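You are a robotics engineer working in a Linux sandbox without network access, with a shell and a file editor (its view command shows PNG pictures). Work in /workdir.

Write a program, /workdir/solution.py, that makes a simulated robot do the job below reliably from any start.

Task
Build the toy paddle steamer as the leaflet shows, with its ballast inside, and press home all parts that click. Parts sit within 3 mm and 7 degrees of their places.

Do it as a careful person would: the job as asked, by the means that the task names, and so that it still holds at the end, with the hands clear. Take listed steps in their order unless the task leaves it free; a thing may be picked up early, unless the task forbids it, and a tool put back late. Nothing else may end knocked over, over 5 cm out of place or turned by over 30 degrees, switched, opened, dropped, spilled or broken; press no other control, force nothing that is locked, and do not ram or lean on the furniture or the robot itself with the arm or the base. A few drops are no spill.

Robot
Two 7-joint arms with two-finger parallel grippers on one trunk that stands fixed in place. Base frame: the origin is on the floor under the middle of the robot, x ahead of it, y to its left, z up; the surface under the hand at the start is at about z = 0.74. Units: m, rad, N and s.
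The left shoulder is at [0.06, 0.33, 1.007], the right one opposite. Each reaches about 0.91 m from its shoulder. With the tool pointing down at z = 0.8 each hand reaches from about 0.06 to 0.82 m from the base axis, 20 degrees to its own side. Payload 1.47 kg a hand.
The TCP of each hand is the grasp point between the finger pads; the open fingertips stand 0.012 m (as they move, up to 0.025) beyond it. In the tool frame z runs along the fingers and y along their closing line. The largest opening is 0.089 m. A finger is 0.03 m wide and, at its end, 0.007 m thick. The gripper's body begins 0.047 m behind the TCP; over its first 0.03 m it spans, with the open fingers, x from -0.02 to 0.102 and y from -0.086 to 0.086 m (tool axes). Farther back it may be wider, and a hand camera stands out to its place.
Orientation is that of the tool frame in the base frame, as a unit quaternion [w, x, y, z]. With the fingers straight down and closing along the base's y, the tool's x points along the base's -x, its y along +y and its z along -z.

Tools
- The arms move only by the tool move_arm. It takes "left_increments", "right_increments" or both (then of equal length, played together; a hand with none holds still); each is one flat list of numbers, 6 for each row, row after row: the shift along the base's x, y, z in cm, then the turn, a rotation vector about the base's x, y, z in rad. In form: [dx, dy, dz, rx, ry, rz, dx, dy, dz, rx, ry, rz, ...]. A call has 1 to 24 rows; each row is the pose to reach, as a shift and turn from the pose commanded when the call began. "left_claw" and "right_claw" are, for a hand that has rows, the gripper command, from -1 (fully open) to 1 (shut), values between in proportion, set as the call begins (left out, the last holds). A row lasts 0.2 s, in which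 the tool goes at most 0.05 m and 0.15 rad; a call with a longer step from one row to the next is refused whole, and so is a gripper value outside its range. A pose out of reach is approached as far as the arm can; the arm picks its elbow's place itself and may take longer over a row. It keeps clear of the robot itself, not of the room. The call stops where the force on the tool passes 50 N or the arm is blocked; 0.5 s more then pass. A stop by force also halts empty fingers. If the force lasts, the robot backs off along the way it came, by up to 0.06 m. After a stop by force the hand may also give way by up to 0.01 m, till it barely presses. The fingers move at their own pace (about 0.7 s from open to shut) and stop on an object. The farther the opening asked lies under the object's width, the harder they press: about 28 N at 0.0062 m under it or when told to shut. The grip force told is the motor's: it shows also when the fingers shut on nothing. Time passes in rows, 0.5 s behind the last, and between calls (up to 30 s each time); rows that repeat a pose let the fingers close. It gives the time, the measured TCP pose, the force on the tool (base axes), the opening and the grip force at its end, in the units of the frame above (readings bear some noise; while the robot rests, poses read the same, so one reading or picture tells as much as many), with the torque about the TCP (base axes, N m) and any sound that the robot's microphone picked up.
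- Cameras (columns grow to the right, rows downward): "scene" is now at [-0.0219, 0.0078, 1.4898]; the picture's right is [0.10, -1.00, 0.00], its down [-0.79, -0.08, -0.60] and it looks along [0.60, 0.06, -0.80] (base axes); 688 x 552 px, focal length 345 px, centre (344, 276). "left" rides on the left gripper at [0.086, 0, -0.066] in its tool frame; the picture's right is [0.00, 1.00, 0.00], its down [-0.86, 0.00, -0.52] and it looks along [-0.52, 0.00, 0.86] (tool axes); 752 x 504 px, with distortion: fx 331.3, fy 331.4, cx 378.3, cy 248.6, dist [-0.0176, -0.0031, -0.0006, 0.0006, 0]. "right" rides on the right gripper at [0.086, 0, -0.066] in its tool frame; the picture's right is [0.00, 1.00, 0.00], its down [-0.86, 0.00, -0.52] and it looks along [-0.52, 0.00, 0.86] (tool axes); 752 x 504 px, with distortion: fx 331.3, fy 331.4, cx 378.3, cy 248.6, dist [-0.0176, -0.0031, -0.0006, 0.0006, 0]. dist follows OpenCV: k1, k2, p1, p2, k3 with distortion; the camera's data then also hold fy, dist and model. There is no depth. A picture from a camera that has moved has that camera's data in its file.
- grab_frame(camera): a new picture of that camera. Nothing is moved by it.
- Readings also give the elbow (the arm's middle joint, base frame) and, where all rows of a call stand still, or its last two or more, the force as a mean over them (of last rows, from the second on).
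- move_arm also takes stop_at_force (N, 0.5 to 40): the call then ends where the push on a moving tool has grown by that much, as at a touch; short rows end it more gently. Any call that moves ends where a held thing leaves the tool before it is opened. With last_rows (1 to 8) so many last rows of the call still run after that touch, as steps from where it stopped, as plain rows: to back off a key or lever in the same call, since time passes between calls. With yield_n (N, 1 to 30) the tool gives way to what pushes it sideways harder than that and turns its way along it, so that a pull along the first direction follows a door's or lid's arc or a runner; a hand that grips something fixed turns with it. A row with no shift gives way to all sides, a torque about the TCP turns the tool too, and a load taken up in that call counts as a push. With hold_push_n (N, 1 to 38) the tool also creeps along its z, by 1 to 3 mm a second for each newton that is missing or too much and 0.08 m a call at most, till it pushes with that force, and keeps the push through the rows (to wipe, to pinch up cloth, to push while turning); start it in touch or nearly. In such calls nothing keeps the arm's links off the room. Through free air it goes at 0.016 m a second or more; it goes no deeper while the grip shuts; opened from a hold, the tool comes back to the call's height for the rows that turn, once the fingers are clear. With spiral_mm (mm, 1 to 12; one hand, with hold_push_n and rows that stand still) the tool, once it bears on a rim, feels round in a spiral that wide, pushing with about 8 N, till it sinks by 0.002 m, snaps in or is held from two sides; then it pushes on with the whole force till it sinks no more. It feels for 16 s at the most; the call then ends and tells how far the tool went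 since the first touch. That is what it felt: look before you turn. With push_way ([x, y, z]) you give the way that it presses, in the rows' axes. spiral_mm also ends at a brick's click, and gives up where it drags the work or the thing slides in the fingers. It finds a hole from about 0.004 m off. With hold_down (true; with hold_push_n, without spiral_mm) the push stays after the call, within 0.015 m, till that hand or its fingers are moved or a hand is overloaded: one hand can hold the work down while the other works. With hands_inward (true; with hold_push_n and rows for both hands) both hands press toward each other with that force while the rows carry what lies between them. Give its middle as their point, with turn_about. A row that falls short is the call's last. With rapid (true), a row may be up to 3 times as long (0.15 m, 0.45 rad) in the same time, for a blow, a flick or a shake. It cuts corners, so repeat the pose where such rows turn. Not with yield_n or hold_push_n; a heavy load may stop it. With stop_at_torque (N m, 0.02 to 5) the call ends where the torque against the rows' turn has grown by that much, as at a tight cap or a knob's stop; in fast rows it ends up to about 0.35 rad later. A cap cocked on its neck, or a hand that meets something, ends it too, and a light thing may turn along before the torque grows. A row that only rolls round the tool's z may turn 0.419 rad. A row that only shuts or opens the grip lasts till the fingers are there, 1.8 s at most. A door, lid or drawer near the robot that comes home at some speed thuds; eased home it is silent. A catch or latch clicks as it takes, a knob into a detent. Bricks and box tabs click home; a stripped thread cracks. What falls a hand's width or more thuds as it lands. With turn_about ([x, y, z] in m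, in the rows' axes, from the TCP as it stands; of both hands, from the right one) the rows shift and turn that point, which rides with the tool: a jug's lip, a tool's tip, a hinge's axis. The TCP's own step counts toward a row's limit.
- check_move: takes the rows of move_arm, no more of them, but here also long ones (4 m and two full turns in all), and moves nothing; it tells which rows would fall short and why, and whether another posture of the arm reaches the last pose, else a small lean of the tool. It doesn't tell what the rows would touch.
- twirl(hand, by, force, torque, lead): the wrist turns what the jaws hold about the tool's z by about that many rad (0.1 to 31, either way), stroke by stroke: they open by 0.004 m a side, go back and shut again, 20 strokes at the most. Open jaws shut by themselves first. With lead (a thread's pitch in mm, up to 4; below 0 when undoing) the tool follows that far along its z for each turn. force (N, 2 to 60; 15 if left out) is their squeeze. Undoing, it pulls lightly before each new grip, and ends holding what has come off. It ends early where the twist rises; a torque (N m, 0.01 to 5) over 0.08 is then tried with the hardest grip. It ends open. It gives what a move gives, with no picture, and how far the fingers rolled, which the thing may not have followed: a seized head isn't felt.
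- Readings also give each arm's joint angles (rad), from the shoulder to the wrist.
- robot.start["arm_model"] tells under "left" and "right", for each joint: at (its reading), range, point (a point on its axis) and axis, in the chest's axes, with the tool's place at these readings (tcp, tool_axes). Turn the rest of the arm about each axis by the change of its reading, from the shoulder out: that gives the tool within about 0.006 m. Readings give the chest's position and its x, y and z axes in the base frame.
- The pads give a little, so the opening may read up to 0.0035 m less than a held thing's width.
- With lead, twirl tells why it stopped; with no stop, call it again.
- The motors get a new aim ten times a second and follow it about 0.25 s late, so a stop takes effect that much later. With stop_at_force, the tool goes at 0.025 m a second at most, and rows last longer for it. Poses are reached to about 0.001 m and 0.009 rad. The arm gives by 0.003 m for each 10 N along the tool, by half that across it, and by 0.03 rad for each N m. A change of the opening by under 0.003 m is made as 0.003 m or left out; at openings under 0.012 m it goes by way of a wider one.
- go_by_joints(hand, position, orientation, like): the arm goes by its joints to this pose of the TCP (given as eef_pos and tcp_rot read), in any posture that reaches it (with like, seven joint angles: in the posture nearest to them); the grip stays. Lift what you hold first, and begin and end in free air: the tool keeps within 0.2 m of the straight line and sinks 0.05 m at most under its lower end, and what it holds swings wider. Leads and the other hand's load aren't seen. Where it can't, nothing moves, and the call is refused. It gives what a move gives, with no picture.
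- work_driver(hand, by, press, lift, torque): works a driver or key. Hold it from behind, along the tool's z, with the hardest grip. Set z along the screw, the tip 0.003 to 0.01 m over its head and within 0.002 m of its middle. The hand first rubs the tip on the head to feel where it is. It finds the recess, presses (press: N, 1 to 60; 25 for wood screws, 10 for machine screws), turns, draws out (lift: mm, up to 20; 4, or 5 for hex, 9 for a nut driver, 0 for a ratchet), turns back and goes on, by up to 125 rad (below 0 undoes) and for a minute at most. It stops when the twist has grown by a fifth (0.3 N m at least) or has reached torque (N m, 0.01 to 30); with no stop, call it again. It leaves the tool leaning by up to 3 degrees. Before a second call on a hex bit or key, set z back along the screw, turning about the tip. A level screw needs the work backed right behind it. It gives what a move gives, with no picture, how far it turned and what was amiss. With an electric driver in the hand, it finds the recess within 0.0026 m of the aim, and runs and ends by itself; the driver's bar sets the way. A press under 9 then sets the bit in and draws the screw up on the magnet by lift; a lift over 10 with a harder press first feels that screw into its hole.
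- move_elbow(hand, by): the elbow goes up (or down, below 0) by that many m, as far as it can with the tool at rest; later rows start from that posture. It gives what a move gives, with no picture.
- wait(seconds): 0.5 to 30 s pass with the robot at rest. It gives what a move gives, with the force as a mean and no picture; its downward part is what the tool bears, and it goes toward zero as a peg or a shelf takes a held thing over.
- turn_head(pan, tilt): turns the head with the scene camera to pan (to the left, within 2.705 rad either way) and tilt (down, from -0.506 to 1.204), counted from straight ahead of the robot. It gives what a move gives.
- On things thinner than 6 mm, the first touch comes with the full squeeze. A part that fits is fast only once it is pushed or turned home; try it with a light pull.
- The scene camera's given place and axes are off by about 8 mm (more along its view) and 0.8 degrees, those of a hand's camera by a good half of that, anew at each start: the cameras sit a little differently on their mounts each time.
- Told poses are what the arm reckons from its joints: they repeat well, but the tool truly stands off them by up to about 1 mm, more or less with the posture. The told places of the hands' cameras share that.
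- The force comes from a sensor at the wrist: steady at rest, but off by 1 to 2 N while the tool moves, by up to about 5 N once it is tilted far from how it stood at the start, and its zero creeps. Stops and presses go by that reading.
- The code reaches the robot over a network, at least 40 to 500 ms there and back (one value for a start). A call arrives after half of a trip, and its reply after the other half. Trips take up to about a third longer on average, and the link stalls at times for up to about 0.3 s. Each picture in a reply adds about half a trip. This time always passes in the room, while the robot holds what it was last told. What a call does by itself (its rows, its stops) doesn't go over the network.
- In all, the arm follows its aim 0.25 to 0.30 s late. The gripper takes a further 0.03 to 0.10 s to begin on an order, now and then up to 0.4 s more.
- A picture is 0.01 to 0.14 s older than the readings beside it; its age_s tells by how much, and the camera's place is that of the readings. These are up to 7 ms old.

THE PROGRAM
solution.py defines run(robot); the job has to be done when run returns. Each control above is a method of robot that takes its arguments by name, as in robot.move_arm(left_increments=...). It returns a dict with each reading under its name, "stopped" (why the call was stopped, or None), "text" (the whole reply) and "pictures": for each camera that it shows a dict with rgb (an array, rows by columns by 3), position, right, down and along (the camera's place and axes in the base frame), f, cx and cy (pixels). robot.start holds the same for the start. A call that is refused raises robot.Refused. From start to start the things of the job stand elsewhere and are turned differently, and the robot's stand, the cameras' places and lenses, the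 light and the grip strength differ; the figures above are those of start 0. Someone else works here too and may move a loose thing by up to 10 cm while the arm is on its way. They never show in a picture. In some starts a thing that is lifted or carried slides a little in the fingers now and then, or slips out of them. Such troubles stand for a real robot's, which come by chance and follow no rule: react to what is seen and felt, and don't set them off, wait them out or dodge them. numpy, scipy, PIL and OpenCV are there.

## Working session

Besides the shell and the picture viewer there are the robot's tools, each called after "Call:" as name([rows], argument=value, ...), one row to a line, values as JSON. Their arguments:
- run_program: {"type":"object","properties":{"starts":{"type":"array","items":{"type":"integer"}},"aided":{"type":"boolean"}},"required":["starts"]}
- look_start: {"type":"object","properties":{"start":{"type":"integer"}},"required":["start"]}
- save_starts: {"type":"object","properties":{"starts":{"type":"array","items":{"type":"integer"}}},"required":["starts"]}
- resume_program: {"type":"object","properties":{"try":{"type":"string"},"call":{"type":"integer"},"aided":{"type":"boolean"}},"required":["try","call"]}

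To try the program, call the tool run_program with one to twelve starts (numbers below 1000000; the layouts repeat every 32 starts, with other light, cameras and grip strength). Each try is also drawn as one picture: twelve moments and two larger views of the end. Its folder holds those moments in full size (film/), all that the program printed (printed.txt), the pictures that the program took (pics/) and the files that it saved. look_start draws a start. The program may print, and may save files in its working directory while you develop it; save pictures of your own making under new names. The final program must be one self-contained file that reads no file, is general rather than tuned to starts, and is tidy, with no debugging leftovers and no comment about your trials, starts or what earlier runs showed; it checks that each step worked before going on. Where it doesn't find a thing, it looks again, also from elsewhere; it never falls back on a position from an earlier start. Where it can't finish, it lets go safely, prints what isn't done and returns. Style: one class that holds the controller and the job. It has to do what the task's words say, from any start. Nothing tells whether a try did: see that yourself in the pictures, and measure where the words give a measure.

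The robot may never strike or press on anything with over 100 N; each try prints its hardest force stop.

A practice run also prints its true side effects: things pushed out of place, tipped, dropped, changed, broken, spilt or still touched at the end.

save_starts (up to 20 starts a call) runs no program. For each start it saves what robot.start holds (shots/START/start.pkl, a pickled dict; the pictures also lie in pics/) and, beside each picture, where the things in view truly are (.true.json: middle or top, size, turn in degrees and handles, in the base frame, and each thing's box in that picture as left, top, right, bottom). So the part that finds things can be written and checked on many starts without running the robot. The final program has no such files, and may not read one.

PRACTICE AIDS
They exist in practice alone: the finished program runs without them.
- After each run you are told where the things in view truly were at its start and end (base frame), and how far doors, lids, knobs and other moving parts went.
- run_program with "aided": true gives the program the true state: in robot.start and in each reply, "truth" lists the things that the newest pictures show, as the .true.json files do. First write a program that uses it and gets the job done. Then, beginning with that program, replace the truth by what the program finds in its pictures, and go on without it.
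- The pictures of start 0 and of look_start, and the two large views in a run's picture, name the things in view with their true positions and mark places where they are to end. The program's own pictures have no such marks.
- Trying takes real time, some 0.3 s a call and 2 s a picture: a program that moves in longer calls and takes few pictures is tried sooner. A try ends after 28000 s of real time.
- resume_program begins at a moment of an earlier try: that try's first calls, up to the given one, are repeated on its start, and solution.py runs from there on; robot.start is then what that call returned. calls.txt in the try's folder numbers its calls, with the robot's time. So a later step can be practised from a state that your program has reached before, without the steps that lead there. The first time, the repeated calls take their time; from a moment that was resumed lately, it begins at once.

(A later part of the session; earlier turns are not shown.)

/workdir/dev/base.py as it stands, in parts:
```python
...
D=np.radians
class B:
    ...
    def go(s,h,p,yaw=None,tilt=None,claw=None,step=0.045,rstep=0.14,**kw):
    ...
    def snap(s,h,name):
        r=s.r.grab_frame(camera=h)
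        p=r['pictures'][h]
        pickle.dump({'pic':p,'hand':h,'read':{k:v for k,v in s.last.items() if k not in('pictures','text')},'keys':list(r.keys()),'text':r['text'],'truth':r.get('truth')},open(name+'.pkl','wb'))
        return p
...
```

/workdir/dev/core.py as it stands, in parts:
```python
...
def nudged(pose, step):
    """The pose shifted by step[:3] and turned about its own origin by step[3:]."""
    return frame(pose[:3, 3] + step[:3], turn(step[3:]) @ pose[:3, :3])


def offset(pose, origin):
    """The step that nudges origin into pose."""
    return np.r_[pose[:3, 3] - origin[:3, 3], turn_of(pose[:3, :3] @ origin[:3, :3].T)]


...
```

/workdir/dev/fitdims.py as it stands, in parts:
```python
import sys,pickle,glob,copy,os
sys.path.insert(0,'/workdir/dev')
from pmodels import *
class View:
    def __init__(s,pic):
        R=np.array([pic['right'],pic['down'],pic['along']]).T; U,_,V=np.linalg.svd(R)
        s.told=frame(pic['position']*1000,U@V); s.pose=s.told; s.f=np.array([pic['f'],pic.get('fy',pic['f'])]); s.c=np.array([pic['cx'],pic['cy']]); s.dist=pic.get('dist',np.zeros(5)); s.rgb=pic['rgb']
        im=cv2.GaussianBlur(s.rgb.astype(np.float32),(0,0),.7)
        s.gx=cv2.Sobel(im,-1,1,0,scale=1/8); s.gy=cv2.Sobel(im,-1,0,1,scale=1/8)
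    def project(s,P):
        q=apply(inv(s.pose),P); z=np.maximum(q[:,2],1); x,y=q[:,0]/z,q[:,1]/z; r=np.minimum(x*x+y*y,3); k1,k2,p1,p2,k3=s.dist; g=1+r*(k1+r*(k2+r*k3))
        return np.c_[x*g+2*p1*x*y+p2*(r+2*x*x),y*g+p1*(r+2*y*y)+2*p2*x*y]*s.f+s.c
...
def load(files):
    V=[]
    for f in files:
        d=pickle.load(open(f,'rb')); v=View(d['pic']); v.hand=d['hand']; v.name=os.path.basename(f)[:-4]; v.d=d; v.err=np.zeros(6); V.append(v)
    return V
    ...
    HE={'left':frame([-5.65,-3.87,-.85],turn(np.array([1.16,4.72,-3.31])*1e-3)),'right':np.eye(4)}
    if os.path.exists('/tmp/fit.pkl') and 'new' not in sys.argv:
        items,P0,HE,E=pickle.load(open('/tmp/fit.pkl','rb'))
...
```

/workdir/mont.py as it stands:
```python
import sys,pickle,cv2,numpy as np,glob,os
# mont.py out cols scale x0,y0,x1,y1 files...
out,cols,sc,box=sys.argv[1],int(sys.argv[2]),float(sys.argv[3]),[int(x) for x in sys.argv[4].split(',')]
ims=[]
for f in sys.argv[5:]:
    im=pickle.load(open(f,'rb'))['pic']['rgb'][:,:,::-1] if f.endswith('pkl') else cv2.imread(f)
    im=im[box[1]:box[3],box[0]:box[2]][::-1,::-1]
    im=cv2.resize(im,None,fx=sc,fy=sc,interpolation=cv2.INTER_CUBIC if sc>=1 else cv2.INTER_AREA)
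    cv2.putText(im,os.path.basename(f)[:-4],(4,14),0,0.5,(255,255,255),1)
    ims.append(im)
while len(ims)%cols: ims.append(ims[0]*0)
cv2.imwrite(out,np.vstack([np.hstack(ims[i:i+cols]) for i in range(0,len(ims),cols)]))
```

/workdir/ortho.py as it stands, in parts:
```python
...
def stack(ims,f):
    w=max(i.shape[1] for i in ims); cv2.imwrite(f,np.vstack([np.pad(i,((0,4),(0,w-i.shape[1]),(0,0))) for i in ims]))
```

```bash
cd /workdir; R=runs/005_start0; head -18 $R/printed.txt | cut -c1-900; python3 mont.py /tmp/a.png 4 0.6 76,200,676,504 $R/open_*.pkl; python3 mont.py /tmp/b.png 3 1 126,100,626,504 $R/grip_*.pkl
```

```text
{'stopped': None, 'text': 'right hand would fall short: row 4, 5 (row 4: the arm is stretched; short by 0.196 m and 0.0 rad; another posture of the arm reaches the last pose)', 'right hand would fall short': 'row 4, 5 (row 4: the arm is stretched; short by 0.196 m and 0.0 rad; another posture of the arm reaches the last pose)', 'pictures': {}}
{'stopped': None, 'text': 'every row is in reach', 'every row is in reach': '', 'pictures': {}}
-1 {'stopped': "stopped in row 15 (right hand): the force on the tool changed by as much as was asked; the commanded pose now lies on the row's line, as far along as the tool got", 'clock': 12.5, 'eef_pos': [0.4996, -0.1598, 0.7526], 'force': [0.5, 0.2, 0.3], 'opening': 0.0888, 'gripper_force': 0.1}
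    {'stopped': None, 'clock': 13.9, 'eef_pos': [0.4995, -0.1597, 0.7526], 'force': [0.4, 0.0, 0.0], 'opening': 0.0888, 'gripper_force': 0.1}
-0.5 {'stopped': "stopped in row 10 (right hand): the force on the tool changed by as much as was asked; the commanded pose now lies on the row's line, as far along as the tool got", 'clock': 21.6, 'eef_pos': [0.5001, -0.1597, 0.7597], 'force': [-0.2, 0.2, 0.5], 'opening': 0.0668, 'gripper_force': 0.0}
    {'stopped': None, 'clock': 23.0, 'eef_pos': [0.5003, -0.1597, 0.7597], 'force': [0.1, 0.2, 0.0], 'opening': 0.0668, 'gripper_force': 0.1}
0 {'stopped': "stopped in row 7 (right hand): the force on the tool changed by as much as was asked; the commanded pose now lies on the row's line, as far along as the tool got", 'clock': 29.9, 'eef_pos': [0.5, -0.1602, 0.7636], 'force': [-0.2, 0.3, 0.5], 'opening': 0.0448, 'gripper_force': 0.1}
    {'stopped': None, 'clock': 31.3, 'eef_pos': [0.5, -0.1602, 0.7637], 'force': [-0.2, 0.3, 0.1], 'opening': 0.0448, 'gripper_force': 0.3}
0.3 {'stopped': "stopped in row 8 (right hand): the force on the tool changed by as much as was asked; the commanded pose now lies on the row's line, as far along as the tool got", 'clock': 38.2, 'eef_pos': [0.5004, -0.1602, 0.765], 'force': [-0.2, 0.0, 0.5], 'opening': 0.0308, 'gripper_force': 0.2}
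    {'stopped': None, 'clock': 39.6, 'eef_pos': [0.5005, -0.1602, 0.7651], 'force': [-0.1, -0.2, 0.2], 'opening': 0.0308, 'gripper_force': 0.1}
0.6 {'stopped': "stopped in row 7 (right hand): the force on the tool changed by as much as was asked; the commanded pose now lies on the row's line, as far along as the tool got", 'clock': 47.0, 'eef_pos': [0.5001, -0.1601, 0.7653], 'force': [-0.4, 0.2, -0.2], 'opening': 0.018, 'gripper_force': 0.1}
    {'stopped': None, 'clock': 48.4, 'eef_pos': [0.5001, -0.1602, 0.7653], 'force': [-0.3, 0.1, -0.5], 'opening': 0.018, 'gripper_force': 0.1}
0.8 {'stopped': "stopped in row 7 (right hand): the force on the tool changed by as much as was asked; the commanded pose now lies on the row's line, as far along as the tool got", 'clock': 55.5, 'eef_pos': [0.5002, -0.1597, 0.765], 'force': [0.1, 0.1, 0.3], 'opening': 0.008, 'gripper_force': 0.1}
    {'stopped': None, 'clock': 57.0, 'eef_pos': [0.5002, -0.1597, 0.765], 'force': [0.1, -0.1, 0.0], 'opening': 0.008, 'gripper_force': 0.1}
1 {'stopped': "stopped in row 7 (right hand): the force on the tool changed by as much as was asked; the commanded pose now lies on the row's line, as far along as the tool got", 'clock': 63.5, 'eef_pos': [0.5009, -0.1597, 0.7643], 'force': [-0.2, 0.0, 0.2], 'opening': 0.0, 'gripper_force': 22.6}
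    {'stopped': None, 'clock': 64.9, 'eef_pos': [0.5009, -0.1597, 0.7643], 'force': [-0.1, 0.0, 0.0], 'opening': 0.0, 'gripper_force': 22.6}
clock: 64.9
left_eef_pos: [0.4171, 0.2006, 1.0475]
```

View /tmp/a.png

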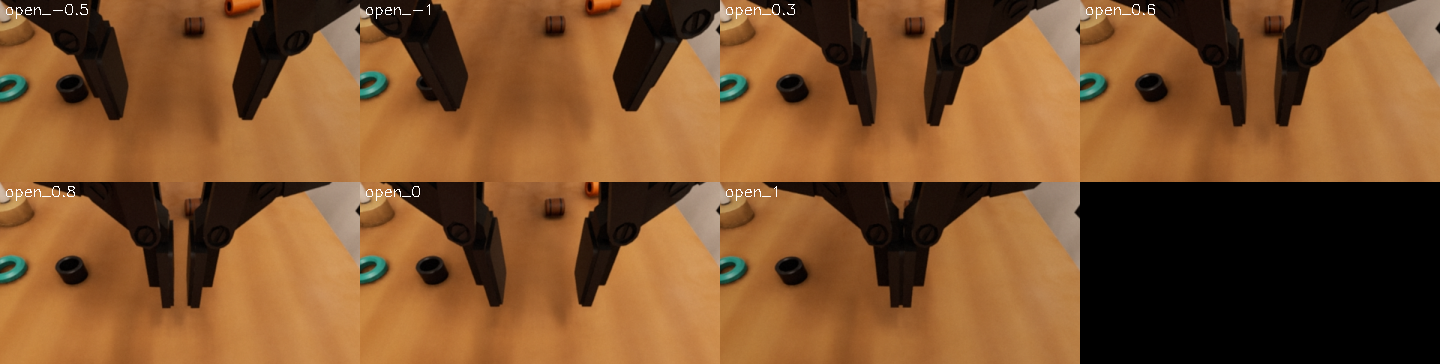

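View /tmp/b.png

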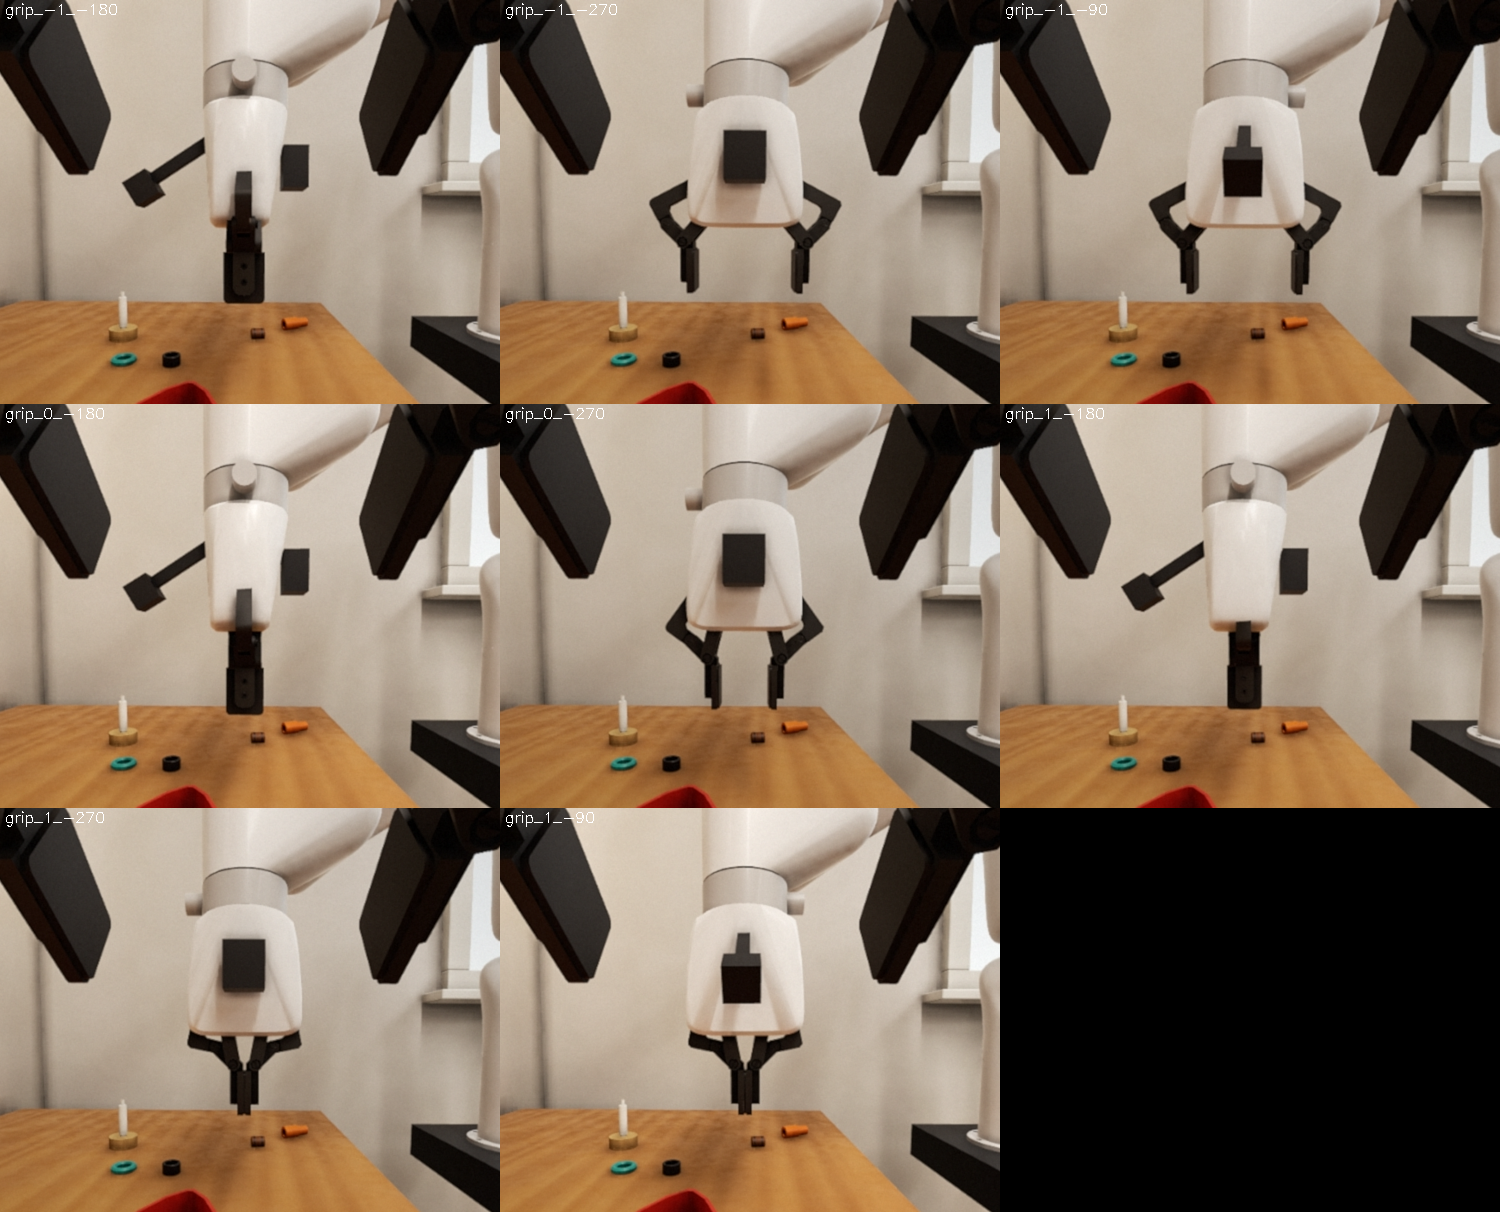

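```bash
cd /workdir
mkdir -p src; cat > src/a_geometry.py <<'E'
"""Builds the toy paddle steamer. Lengths are in mm and angles in rad, unless said otherwise."""

from types import SimpleNamespace as Record

import cv2
import numpy as np
from numpy.linalg import norm
from scipy.spatial import ConvexHull
from scipy.spatial.transform import Rotation

EX, EY, EZ = np.eye(3)
PI = np.pi
rad = np.radians


# ---------------------------------------------------------------- frames

def unit(vector):
    return vector / np.maximum(norm(vector, axis=-1, keepdims=True), 1e-12)


def frame(place=(0, 0, 0), rotation=np.eye(3)):
    pose = np.eye(4)
    pose[:3, :3], pose[:3, 3] = rotation, place
    return pose


def shift(x=0.0, y=0.0, z=0.0):
    return frame((x, y, z))


def spin(axis, angle):
    return frame(rotation=cv2.Rodrigues(axis * float(angle))[0])


def inv(pose):
    return frame(-pose[:3, :3].T @ pose[:3, 3], pose[:3, :3].T)


def apply(pose, points):
    return np.asarray(points, float) @ pose[:3, :3].T + pose[:3, 3]


def nudged(pose, step):
    """The pose shifted by step[:3] and turned about its own origin by step[3:]."""
    return frame(pose[:3, 3] + step[:3], cv2.Rodrigues(np.array(step[3:], float))[0] @ pose[:3, :3])


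def offset(pose, origin):
    """The step that nudges origin into pose."""
    return np.r_[pose[:3, 3] - origin[:3, 3], Rotation.from_matrix(pose[:3, :3] @ origin[:3, :3].T).as_rotvec()]


def heading(vector):
    return np.arctan2(vector[1], vector[0])


def wrap(angle):
    return (angle + PI) % (2 * PI) - PI


# ---------------------------------------------------------------- shapes
# A shape is made of pieces. Those with three columns are the corners of a convex solid. The others
# sample a rounded edge: centre of its fillet, direction, the two faces' normals, radius, sharpness.

def rectangle(length, width, x=0.0, y=0.0):
    return np.array([(-1, -1), (1, -1), (1, 1), (-1, 1)]) * (length / 2, width / 2) + (x, y)


def circle(count):
    angles = (np.arange(count) + 0.5) * 2 * PI / count
    return np.c_[np.cos(angles), np.sin(angles), np.zeros(count)]


def outward(polygon):
    along = unit(np.roll(polygon, -1, 0) - polygon)
    return np.c_[along[:, 1], -along[:, 0]]


def inset(polygon, by):
    after = outward(polygon)
    before = np.roll(after, 1, 0)
    return polygon - by * (before + after) / (1 + (before * after).sum(1))[:, None]


def samples(corners, along, first, second, radius, sharp=True):
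    corners, along, first, second = np.broadcast_arrays(corners, along, first, second)
    core = corners - radius * (first + second) / (1 + (first * second).sum(1))[:, None]
    return [np.c_[core, along, first, second, np.tile([radius, sharp and radius < 1.3], (len(core), 1))]]


def edge(start, end, first, second, radius=0.0, sharp=True, spacing=2.5):
    start, end = np.array(start, float), np.array(end, float)
    count = max(1, round(norm(end - start) / spacing))
    share = (np.arange(count)[:, None] + 0.5) / count
    return samples(start + share * (end - start), unit(end - start), first, second, radius, sharp)


def rim(polygon, z, up, side=1, radius=0.0):
    return sum((edge([*a, z], [*b, z], side * np.r_[normal, 0], up * EZ, radius)
                for a, b, normal in zip(polygon, np.roll(polygon, -1, 0), outward(polygon))), [])


def posts(polygon, low, high, radius=0.0):
    after = np.c_[outward(polygon), np.zeros(len(polygon))]
    return sum((edge([*point, low], [*point, high], a, b, radius, a @ b < 0.7)
                for point, a, b in zip(polygon, np.roll(after, 1, 0), after)), [])


def solid(polygon, low, high):
    return [np.array([(*point, z) for z in (low, high) for point in polygon], float)]


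def block(polygon, low, high, radius=0.0, ends=(1, -1)):
    rims = sum((rim(polygon, high if up > 0 else low, up, 1, radius) for up in ends), [])
    return solid(inset(polygon, 0.25 * radius), low, high) + posts(polygon, low, high, radius) + rims


def walls(polygon, thick, low, high, radius=0.0, ends=(1, -1)):
    inner = inset(polygon, thick)
    pieces = posts(polygon, low, high, radius)
    for i in range(len(polygon)):
        pieces += solid([polygon[i - 1], polygon[i], inner[i], inner[i - 1]], low, high)
    for up in ends:
        z = high if up > 0 else low
        pieces += rim(polygon, z, up, 1, radius) + rim(inner, z, up, -1, radius)
    return pieces


def lathe(profile, hollow=False):
    """A body round the z axis, from its convex section: corners (radius, z, fillet), anticlockwise.
    A fillet of None marks a corner that runs into something else."""
    section = np.array([corner[:2] for corner in profile], float)
    normals, pieces, outline = outward(section), [], []
    for i, (size, z, fillet) in enumerate(profile):
        (r0, z0), (r1, z1) = normals[i - 1], normals[i]
        cut = 0.6 * (fillet or 0)
        outline += [(size + cut * z0, z - cut * r0), (size - cut * z1, z + cut * r1)]
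        if fillet is not None:
            out = circle(max(12, round(4 * size)))
            pieces += samples(out * size + z * EZ, np.cross(EZ, out), r0 * out + z0 * EZ, r1 * out + z1 * EZ,
                              fillet, r0 * r1 + z0 * z1 < 0.5)
        if r1 > 0.99:
            _, top, above = profile[i + 1]
            for a, b in ((EX, EY), (EY, -EX), (-EX, -EY), (-EY, EX)):
                corner = (a + b) * size
                pieces += edge(corner + (z + (fillet or 0)) * EZ, corner + (top - (above or 0)) * EZ,
                               a, b, size, False, 1.5)
    spokes = [np.array([out * size + z * EZ for size, z in outline]) for out in circle(12)]
    if hollow:
        return pieces + [np.r_[spokes[i - 1], spokes[i]] for i in range(12)]
    return pieces + [np.vstack(spokes)]


def rod(size, low, high, foot=None, top=None):
    return lathe([(0, low, None), (size, low, foot), (size, high, top), (0, high, None)])


def bore(size, z, up, fillet=0.8):
    out = circle(max(12, round(4 * size)))
    return samples(out * size + z * EZ, np.cross(EZ, out), -out, up * EZ, fillet)


def moved(pose, pieces):
    result = [piece.copy() for piece in pieces]
    for piece in result:
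        piece[:, :3] = apply(pose, piece[:, :3])
        for column in range(3, min(piece.shape[1], 12), 3):
            piece[:, column:column + 3] = piece[:, column:column + 3] @ pose[:3, :3].T
    return result


def shape(pieces):
    solids = [piece for piece in pieces if piece.shape[1] == 3]
    rows = np.vstack([np.zeros((0, 14))] + [piece for piece in pieces if piece.shape[1] > 3])
    planes = [np.unique(ConvexHull(corners).equations.round(4), axis=0) for corners in solids]
    corners = np.vstack(solids)
    middle = (corners.min(0) + corners.max(0)) / 2
    return Record(core=rows[:, :3], along=rows[:, 3:6], first=rows[:, 6:9], second=rows[:, 9:12],
                  radius=rows[:, 12], sharp=rows[:, 13] > 0, solids=solids, corners=corners, middle=middle,
                  extent=norm(corners - middle, axis=1).max(), planes=np.vstack(planes),
                  starts=np.cumsum([0] + [len(group) for group in planes[:-1]]))


def hidden(body, eye, points):
    """Which points the body hides from the eye, all in the body's frame."""
    way = points - eye
    near = norm(np.cross(unit(way), body.middle - eye), axis=1) < body.extent
    result = np.zeros(len(points), bool)
    if near.any():
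        rate = way[near] @ body.planes[:, :3].T
        share = -(body.planes @ np.r_[eye, 1]) / np.where(rate == 0, 1e-12, rate)
        enter = np.maximum.reduceat(np.where(rate < 0, share, 0), body.starts, 1)
        leave = np.minimum.reduceat(np.where(rate >= 0, share, 1), body.starts, 1)
        result[near] = (np.maximum(enter, 0) < np.minimum(leave, 1)).any(1)
    return result


def contour(body, eye):
    """The body's edges as the eye sees them: points, normals across the line of sight, which of
    them are outlines, and points just clear of the surface."""
    sight = eye - body.core
    first = (sight * body.first).sum(1) > body.radius
    second = (sight * body.second).sum(1) > body.radius
    seen = (first != second) | (first & body.sharp)
    sight, along, radius, outline = sight[seen], body.along[seen], body.radius[seen, None], (first != second)[seen]
    sight = sight - along * (sight * along).sum(1)[:, None]
    lean = np.minimum(radius / norm(sight, axis=1)[:, None], 1)
    corner = unit(body.first[seen] + body.second[seen])
    across = np.cross(along, unit(sight))
    across *= np.where((across * corner).sum(1) < 0, -1, 1)[:, None]
    across = np.where(outline[:, None], lean * unit(sight) + np.sqrt(1 - lean ** 2) * across, across)
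    normal = np.where(outline[:, None], across, corner)
    points = body.core[seen] + radius * normal
    clear = points + (0.35 + np.minimum(0.45 * radius, 0.9)) * normal
    seen = ~hidden(body, eye, clear)
    return points[seen], across[seen], outline[seen], clear[seen]
E
cat > src/b_parts.py <<'E'


# ---------------------------------------------------------------- the kit
# Each part's frame has its origin under its middle, z up and x toward the bow, as it sits in the boat.

def boat_outline():
    port = [(-106, 40), (29, 40), (64, 33), (90, 19), (105.8, 3)]
    return np.array([(x, -y) for x, y in port] + port[::-1])


def hull_pieces():
    arm = np.array([(-153.8, 16.5), (-106, 16.5), (-106, 34), (-124, 40), (-133.3, 40), (-136.3, 36.2),
                    (-136.3, 26.7), (-143.7, 26.7), (-143.7, 36.2), (-146.7, 40), (-153.8, 40)])
    bearer = rim(arm, 3, 1) + rim(arm, -3, -1) + solid(np.r_[arm[:2], [(-106, 26.7), (-153.8, 26.7)]], -3, 3)
    bearer += solid(np.r_[[(-106, 26.7)], arm[2:7]], -3, 3) + solid(np.r_[arm[7:], [(-153.8, 26.7)]], -3, 3)
    bearer += edge((-153.8, 40, -3), (-153.8, 40, 3), -EX, EY) + edge((-153.8, 16.5, -3), (-153.8, 16.5, 3), -EX, -EY)
    return (walls(boat_outline(), 3.1, 0, 35, ends=(1,)) + rim(boat_outline(), 0, -1) + solid(boat_outline(), 0, 3)
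            + walls(rectangle(57.1, 27.1, -16), 3, 3, 10, ends=(1,))
            + moved(shift(y=34) @ spin(EX, PI / 2), bearer) + moved(shift(y=-34) @ spin(EX, PI / 2), bearer))


def deck_pieces():
    peg = rod(3.9, 10, 19.2, top=0.9)
    return (block(boat_outline(), 7, 10, 0.5) + solid(inset(boat_outline(), 3.6), 0, 7)
            + block(rectangle(89, 40, -46.2), 10, 22, 0.9, ends=(1,))
            + moved(shift(36, 18), peg) + moved(shift(36, -18), peg)
            + moved(shift(75.8), rod(8.5, 10, 26, top=0.6) + bore(3.5, 26, 1)))


def sun_deck_pieces():
    peg = rod(4.8, 12, 24.2, top=0.9)
    return (block(rectangle(104, 54), 8, 12, 1.2) + block(rectangle(89, 40), 0, 8, 0.9, ends=(-1,))
            + block(rectangle(23, 29, 31), 12, 20, 1.2, ends=(1,)) + moved(shift(-37), peg) + moved(shift(-8), peg))


def wheel_pieces():
    paddle = block(rectangle(19, 3, 15.5), -27, 27, 0.5)
    return moved(spin(EX, PI / 2), sum((moved(spin(EZ, k * PI / 3), paddle) for k in range(6)), [])
                 + rod(3, -41, 41, 0.6, 0.6) + rod(7.4, -29.2, 29.2, 0.6, 0.6))


def ring_pieces():
    return lathe([(11, 0, 0), (14.2, 0, 0), (16.6, 2.4, 0), (16.6, 5.6, 0), (14.2, 8, 0), (11, 8, 0),
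                  (9, 5.6, 0), (9, 2.4, 0)], hollow=True)


SHAPES = {name: shape(pieces) for name, pieces in {
    "hull": hull_pieces(),
    "wheel": wheel_pieces(),
    "ballast": block(rectangle(50, 20), 0, 16, 1.2),
    "deck": deck_pieces(),
    "cabin": walls(rectangle(96.2, 47.2), 3.2, 0, 30, 0.45),
    "sun deck": sun_deck_pieces(),
    "funnel": rod(10.55, 0, 26.1, 0.8, 0.8) + rod(8.1, 26.1, 46, top=1.9) + bore(4.8, 0, -1) + bore(5.3, 46, 1),
    "band": lathe([(8.5, 0, 0.7), (11.8, 0, 1), (11.8, 14, 1), (8.5, 14, 0.7)], hollow=True),
    "wheelhouse": walls(rectangle(30, 36), 3, 0, 26, 0.4),
    "roof": block(rectangle(36, 42), 7, 15, 3) + block(rectangle(23, 29), 0, 7, 0.9, ends=(-1,)),
    "ring": ring_pieces(),
    "barrel": rod(9, 0, 22, 1.8, 1.8) + bore(4, 0, -1),
    "mast": rod(3.2, 0, 15.5, foot=0.8) + rod(6.2, 15.5, 63.5, 0.6, 0.6) + rod(3.1, 63.5, 74, top=0.8),
    "lamp": rod(8, 0, 18.5, 1.5, 7),
    "holder": rod(22, 0, 17.5, 0.6, 0.6),
}.items()}
E
cat > /tmp/t.py <<'E'
import sys,pickle,glob
sys.path.insert(0,'/workdir/dev')
import fitdims as F
exec(open('/workdir/src/a_geometry.py').read()+open('/workdir/src/b_parts.py').read())
items,P,HE,E=pickle.load(open('/tmp/fit.pkl','rb'))
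pickle.dump((items,HE),open('/workdir/dev/start0_fit.pkl','wb'))
def tip(o): return 25.1-55+np.sqrt(55**2-(o/2-9)**2)
def q2m(q): return Rotation.from_quat([q[1],q[2],q[3],q[0]]).as_matrix()
def ortho(v,T,plane,val,ur,vr,sc=5):
    u,w=np.meshgrid(np.arange(ur[0]*sc,ur[1]*sc)/sc,np.arange(vr[0]*sc,vr[1]*sc)/sc); c=np.full_like(u,val)
    Q={'y':(u,c,w),'x':(c,u,w)}[plane]
    uv=v.project(apply(T,np.stack(Q,-1).reshape(-1,3))).reshape(*u.shape,2).astype(np.float32)
    im=cv2.remap(v.rgb[:,:,::-1],uv,None,cv2.INTER_CUBIC); im=(255*(im/255.)**.55).astype(np.uint8); ov=im.copy()
    st=10 if sc>3 else 20
    for a in range(ur[0]//st*st,ur[1],st):
        cv2.line(ov,((a-ur[0])*sc,0),((a-ur[0])*sc,9999),(255,255,0)); cv2.putText(im,str(a),((a-ur[0])*sc+2,12),0,.4,(255,0,0))
    for a in range(vr[0]//st*st,vr[1],st):
        cv2.line(ov,(0,(a-vr[0])*sc),(9999,(a-vr[0])*sc),(255,255,0)); cv2.putText(im,str(a),(2,(a-vr[0])*sc-2),0,.4,(255,0,0))
    return cv2.addWeighted(im,.75,ov,.25,0)
def get(n):
    v=F.load([f'/workdir/runs/005_start0/{n}.pkl'])[0]; v.pose=v.told@HE[v.hand]; r=v.d['read']
    return v,frame(np.array(r['right_eef_pos'])*1000,q2m(r['right_tcp_rot']))
A=np.hstack([ortho(*get('grip_-1_-270'),'x',-8,(-100,100),(-110,40),4),ortho(*get('grip_1_-270'),'x',-8,(-80,80),(-110,40),4)])
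B=np.hstack([ortho(*get('grip_1_-180'),'y',0,(-80,120),(-190,30),3),ortho(*get('open_-1'),'y',44.4,(-30,30),(-70,40),6),ortho(*get('open_0.3'),'x',15,(-40,40),(-70,40),6)])
cv2.imwrite('/tmp/a.png',np.vstack([A,B]))
E
python3 /tmp/t.py
```

```text
(no output)
```

View /tmp/a.png

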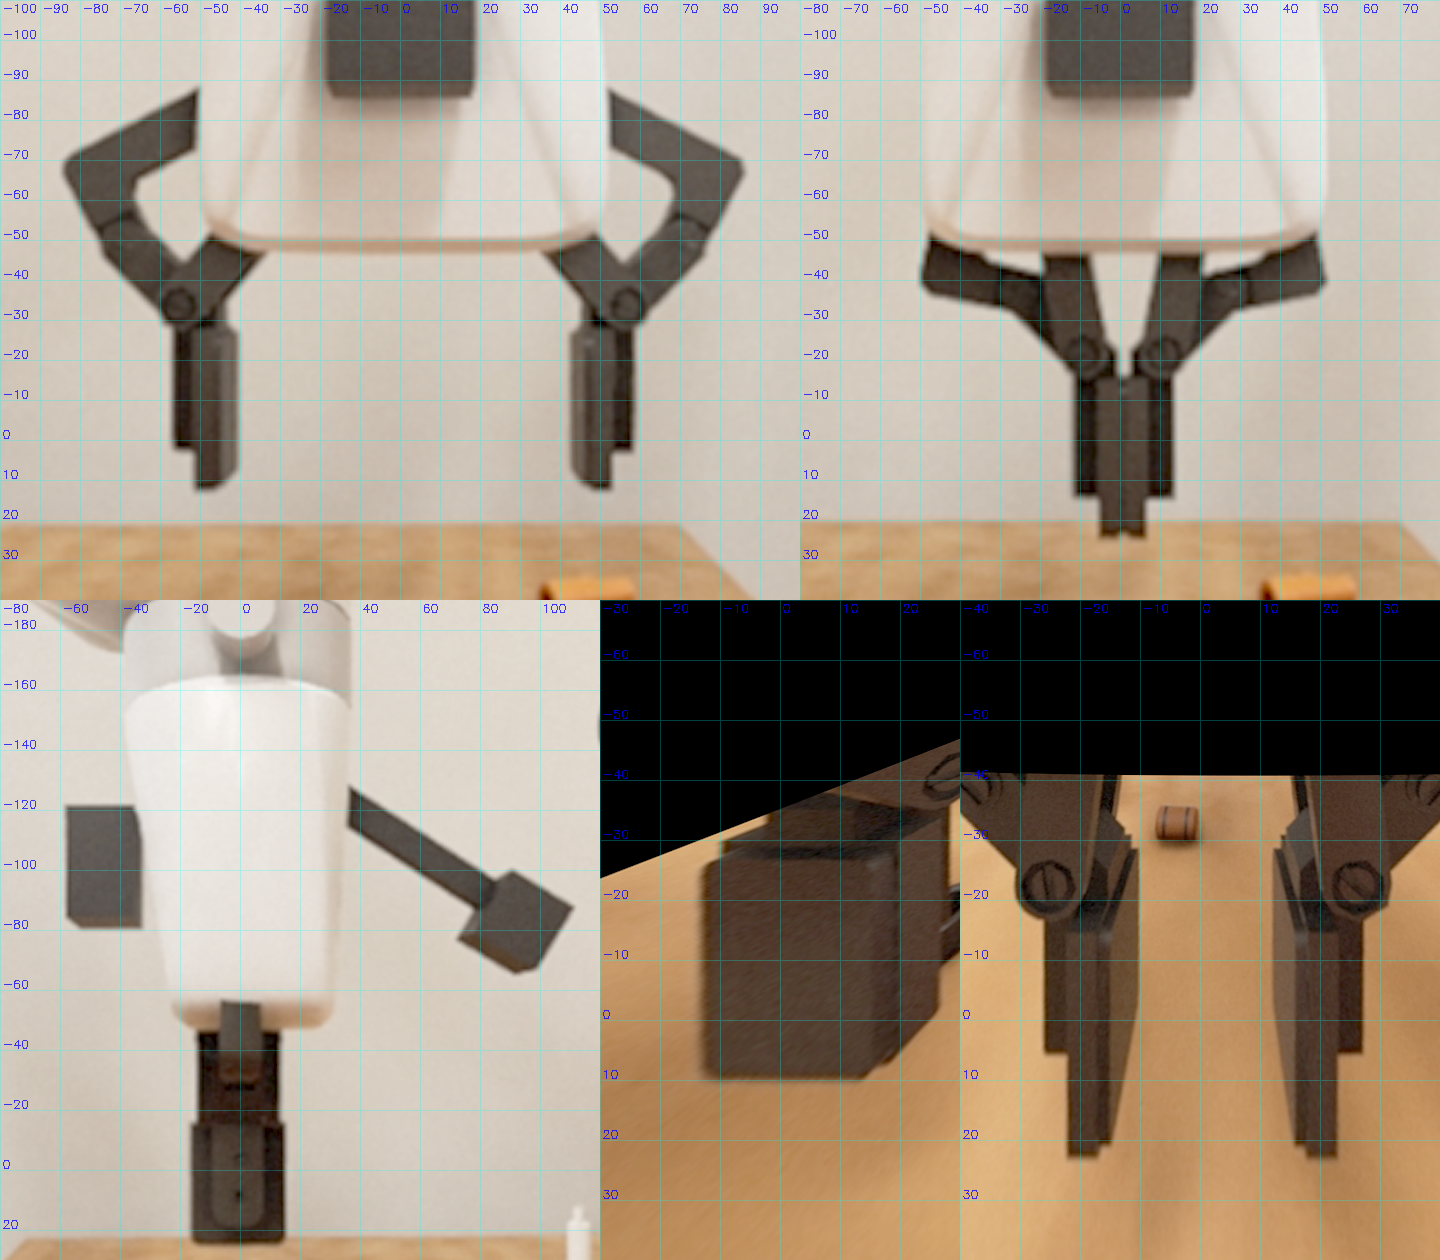

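```bash
cd /workdir; cat > src/c_hand.py <<'E'


# ---------------------------------------------------------------- the gripper, in its tool frame

FULL_OPENING = 89.0
CAMERA_PLACE = np.array([86.0, 0, -66])


def tip_depth(opening):
    """How far the fingertips stand beyond the TCP; the fingers swing on links."""
    return np.sqrt(55 ** 2 - (opening / 2 - 9) ** 2) - 29.9


def box(x, y, z):
    return [np.array([(a, b, c) for a in x for b in y for c in z], float)]


def finger_pieces(opening):
    y, z = opening / 2, tip_depth(opening)
    knuckle = [(y + 2, z - 40), (y + 16, z - 40), (y + 33, z - 59), (y + 2, z - 75)]
    link = [(y + 25, z - 58), (y + 51 - 0.22 * y, z - 60 - 0.3 * y), (y + 51 - 0.22 * y, z - 85), (y + 2, z - 85)]
    finger = box((-15.5, 15.5), (y, y + 7), (z - 41, z)) + box((-9, 9), (y + 7, y + 13), (z - 41, z - 10))
    finger += [np.array([(x, *point) for x in (-half, half) for point in section])
               for half, section in ((15, knuckle), (7, link))]
    return finger + moved(spin(EZ, PI), finger)


def body_pieces():
    palm = np.r_[box((-27, 27), (-52, 52), (-47,))[0], box((-39, 39), (-52, 52), (-160,))[0]]
    stalk = np.r_[box((30,), (-6, 6), (-130, -114))[0], box((82,), (-6, 6), (-98, -84))[0]]
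    camera = np.array([(x, y, z) for y in (-16, 16) for x, z in ((70, -74), (95, -59), (110, -85), (88, -102))])
    return [palm, stalk, camera] + box((-59, -30), (-19, 19), (-122, -80)) + box((-42, 42), (-58, 58), (-300, -160))
E
cat > src/d_vision.py <<'E'


# ---------------------------------------------------------------- cameras

def new_view(picture, mount=np.eye(4), screens=()):
    """A picture with its camera's pose; mount corrects the told pose, screens stand before the lens."""
    axes = np.array([picture["right"], picture["down"], picture["along"]]).T
    told = frame(1000 * np.array(picture["position"]), Rotation.from_matrix(axes).as_matrix())
    image = cv2.GaussianBlur(picture["rgb"].astype(np.float32), (0, 0), 0.7)
    return Record(told=told, pose=told @ mount, image=image, screens=list(screens),
                  focal=np.array([picture["f"], picture.get("fy", picture["f"])]),
                  centre=np.array([picture["cx"], picture["cy"]]), lens=np.array(picture.get("dist", np.zeros(5))))


def project(view, points):
    local = apply(inv(view.pose), points)
    x, y = (local[:, :2] / np.maximum(local[:, 2:], 1)).T
    k1, k2, p1, p2, k3 = view.lens
    square = np.minimum(x * x + y * y, 3)
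    gain = 1 + square * (k1 + square * (k2 + square * k3))
    return np.c_[x * gain + 2 * p1 * x * y + p2 * (square + 2 * x * x),
                 y * gain + p1 * (square + 2 * y * y) + 2 * p2 * x * y] * view.focal + view.centre


def on_level(view, pixels, z):
    """Where the lines of sight through these pixels meet the height z."""
    flat = (np.reshape(pixels, (-1, 1, 2)) - view.centre) / view.focal
    flat = cv2.undistortPoints(flat, np.eye(3), view.lens).reshape(-1, 2)
    rays = np.c_[flat, np.ones(len(flat))] @ view.pose[:3, :3].T
    return view.pose[:3, 3] + rays * (z - view.pose[2, 3]) / np.minimum(rays[:, 2:], -1e-3)


def pick_from(image, pixels, method=cv2.INTER_LINEAR):
    return cv2.remap(image, pixels.astype(np.float32), None, method, borderMode=cv2.BORDER_REPLICATE)


def in_sight(view, points, others):
    """Which points are in the picture and not behind one of the others."""
    pixels, eye = project(view, points), view.pose[:3, 3]
    seen = (pixels > 4).all(1) & (pixels < np.array(view.image.shape[1::-1]) - 5).all(1)
    seen &= (points - eye) @ view.pose[:3, 2] > 25
    for other in [*others, *view.screens]:
        back = inv(other.pose)
        if seen.any():
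            seen[seen] = ~hidden(other.shape, apply(back, eye), apply(back, points[seen]))
    return seen


def visible_edges(view, thing, others=()):
    points, normals, outline, clear = contour(thing.shape, apply(inv(thing.pose), view.pose[:3, 3]))
    seen = in_sight(view, apply(thing.pose, clear), [other for other in others if other is not thing])
    return apply(thing.pose, points[seen]), normals[seen] @ thing.pose[:3, :3].T, outline[seen]


def edge_pixels(view, points, normals):
    """The edges' pixels, their directions in the picture and the pixels to a millimetre."""
    pixels = project(view, points)
    step = 10 * (project(view, points + 0.1 * normals) - pixels)
    return pixels, unit(step), norm(step, axis=1)


# ---------------------------------------------------------------- fitting shapes to pictures

def match(view, thing, others, reach):
    """Looks across each of the thing's edges, reach pixels each way, for an edge in the picture."""
    points, normals, outline = visible_edges(view, thing, others)
    if len(points) < 4:
        return None
    pixels, ways, scale = edge_pixels(view, points, normals)
    steps = np.arange(-reach - 1.5, reach + 1.6, 0.5)
    line, side = pixels[:, None] + steps[:, None] * ways[:, None], ways[:, None, ::-1] * (1, -1)
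    left, middle, right = (pick_from(view.image, line + k * side, cv2.INTER_CUBIC) for k in (-1, 0, 1))
    profile = (left + middle + right) / 3
    across = norm(profile[:, 4:] - profile[:, :-4], axis=2) / 2
    strength = np.maximum(across - 0.35 * norm(left - right, axis=2)[:, 2:-2], 0)[:, 1:-1]
    peaks = (across[:, 1:-1] >= across[:, 2:]) & (across[:, 1:-1] > across[:, :-2])
    merit = peaks * np.sqrt(strength) * np.exp(-(steps[3:-3] / reach) ** 2)
    row, best = np.arange(len(points)), merit.argmax(1)
    before, peak, after = (across[row, best + k] for k in range(3))
    found = merit[row, best] > 0
    miss = found * (steps[best + 3] + 0.25 * (before - after) / np.minimum(before - 2 * peak + after, -1e-6))
    weight = found * np.clip((strength[row, best] - 2) / 7, 0, 1)
    rays = unit(points + normals * (miss / scale)[:, None] - view.pose[:3, 3])
    planes = unit(normals - rays * (normals * rays).sum(1)[:, None]) @ view.pose[:3, :3]
    return Record(view=view, thing=thing, points=apply(inv(thing.pose), points), planes=planes, scale=scale,
                  outline=outline, miss=miss, weight=weight, trust=weight / (1 + (4 * miss / reach) ** 2))


def freedom(members, origin, spread):
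    """Things, or views, that may move as one about origin; spread: how far, along and round its axes."""
    return Record(members=members, poses=[member.pose for member in members], origin=origin,
                  spread=np.array(spread, float), step=np.zeros(6))


def solve(matches, groups, mounts=()):
    """One least-squares step for groups of things and for the mounts of cameras."""
    unknowns = [*groups, *mounts]
    stiffness = np.concatenate([unknown.spread ** -2 for unknown in unknowns])
    normal, pull = np.diag(stiffness), -stiffness * np.concatenate([unknown.step for unknown in unknowns])
    for m in matches:
        points, planes = apply(m.thing.pose, m.points), m.planes @ m.view.pose[:3, :3].T
        error = ((points - m.view.pose[:3, 3]) * planes).sum(1) * m.scale
        rows = np.zeros((len(points), len(pull)))
        for i, unknown in enumerate(unknowns):
            for member, origin, sign in ((m.thing, unknown.origin, 1), (m.view, m.view.pose, -1)):
                if any(member is other for other in unknown.members):
                    lever = np.cross(points - origin[:3, 3], planes)
                    rows[:, 6 * i:6 * i + 6] = np.c_[planes @ origin[:3, :3], lever @ origin[:3, :3]] * sign
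        rows *= m.scale[:, None]
        weight = m.trust * 16 / np.sqrt(len(points))
        # Blur swells or shrinks an outline as a whole, which must not be taken for distance.
        swell, give = rows.T @ (weight * m.outline), weight @ m.outline + 16
        normal += rows.T @ (rows * weight[:, None]) - np.outer(swell, swell) / give
        pull -= rows.T @ (weight * error) - swell * ((weight * m.outline) @ error) / give
    for unknown, step in zip(unknowns, np.linalg.solve(normal, pull).reshape(-1, 6)):
        unknown.step = unknown.step + step
    for group in groups:
        motion = group.origin @ nudged(np.eye(4), group.step) @ inv(group.origin)
        for member, pose in zip(group.members, group.poses):
            member.pose = motion @ pose
    for mount in mounts:
        for view in mount.members:
            view.pose = view.told @ nudged(np.eye(4), mount.step)


def fit(views, groups, others, reaches=(6, 4, 2.5, 1.5, 1.5), mounts=()):
    """Moves the groups till their edges lie on those in the views. Gives the last matches."""
    matches = []
    for reach in reaches:
        matches = [match(view, thing, others, reach) for view in views for group in groups for thing in group.members]
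        matches = [m for m in matches if m]
        solve(matches, groups, mounts)
    return matches


def agreement(matches):
    """The share of the edges in sight that the pictures bear out."""
    count = sum(len(m.miss) for m in matches)
    return sum((m.weight * (abs(m.miss) < 1)).sum() for m in matches) / max(count, 12)
E
cat > dev/lib.py <<'E'
import glob,pickle,json,sys,os,time
for f in sorted(glob.glob('/workdir/src/[a-g]_*.py')): exec(compile(open(f).read(),f,'exec'))
NAMES={'toy hull':'hull','ballast block':'ballast','paddle wheel':'wheel','funnel band':'band','toy mast':'mast','life ring':'ring','main deck':'deck','long cabin':'cabin','sun deck':'sun deck','wheelhouse':'wheelhouse','wheelhouse roof':'roof','toy funnel':'funnel','toy barrel':'barrel'}
def q2m(q): return Rotation.from_quat([q[1],q[2],q[3],q[0]]).as_matrix()
def truth_things(T):
    out=[]
    for t in T:
        k=NAMES.get(t['name'])
        if not k: continue
        c=np.array(t['centre'])*1000; S=SHAPES[k]; R=spin(EZ,rad(t['yaw']))
        if k=='funnel': R=R@spin(EY,PI/2)
        if k=='barrel': R=R@spin(EY,-PI/2)
        P=shift(*c)@R@shift(*-S.middle)
        if k!='mast': P[2,3]+=740-apply(P,S.corners)[:,2].min()
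        out.append(Record(kind=k,shape=S,pose=P))
    return out
def start_truth(s):
    T={}
    for c in ['scene','left','right']:
        for t in json.load(open(f'/workdir/shots/{s}/pics/000_{c}.true.json'))['things']: T[(t['name'],tuple(t['centre']))]=t
    return truth_things(T.values())
def draw(v,things,f=2,col=(255,255,255),others=None):
    im=cv2.resize(np.clip(v.image,0,255).astype(np.uint8)[:,:,::-1],None,fx=f,fy=f,interpolation=cv2.INTER_CUBIC)
    for t in things:
        X,_,_=visible_edges(v,t,things if others is None else others)
        if len(X):
            for u in (project(v,X)+.5)*f-.5: cv2.circle(im,(int(u[0]*16),int(u[1]*16)),10,col if t.kind not in('cabin','deck','mast','ballast') else (255,0,0),-1,cv2.LINE_AA,4)
    return im
E
cat > dev/survey_ex.py <<'E'
def run(robot):
    b=B(robot)
    for h,sd in(('left',1),('right',-1)):
        o='right' if h=='left' else 'left'
        b.go(o,[0.25,-sd*0.52,1.03],-sd*D(60),0)
        for i,(x,y,z,yaw,tilt) in enumerate([(0.48,0.10,0.98,10,10),(0.50,0.40,0.98,40,10),(0.62,0.25,0.96,180,-10),(0.58,0.10,0.96,270,0),(0.55,0.32,0.96,100,0)]):
            b.go(h,[x,sd*y,z],sd*D(yaw),D(tilt)); b.snap(h,f'{h}{i}')
        b.go(h,[0.25,sd*0.52,1.03],sd*D(60),0)
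    b.snap('scene','scene')
E
cat dev/base.py dev/survey_ex.py > solution.py
```

```text
(no output)
```

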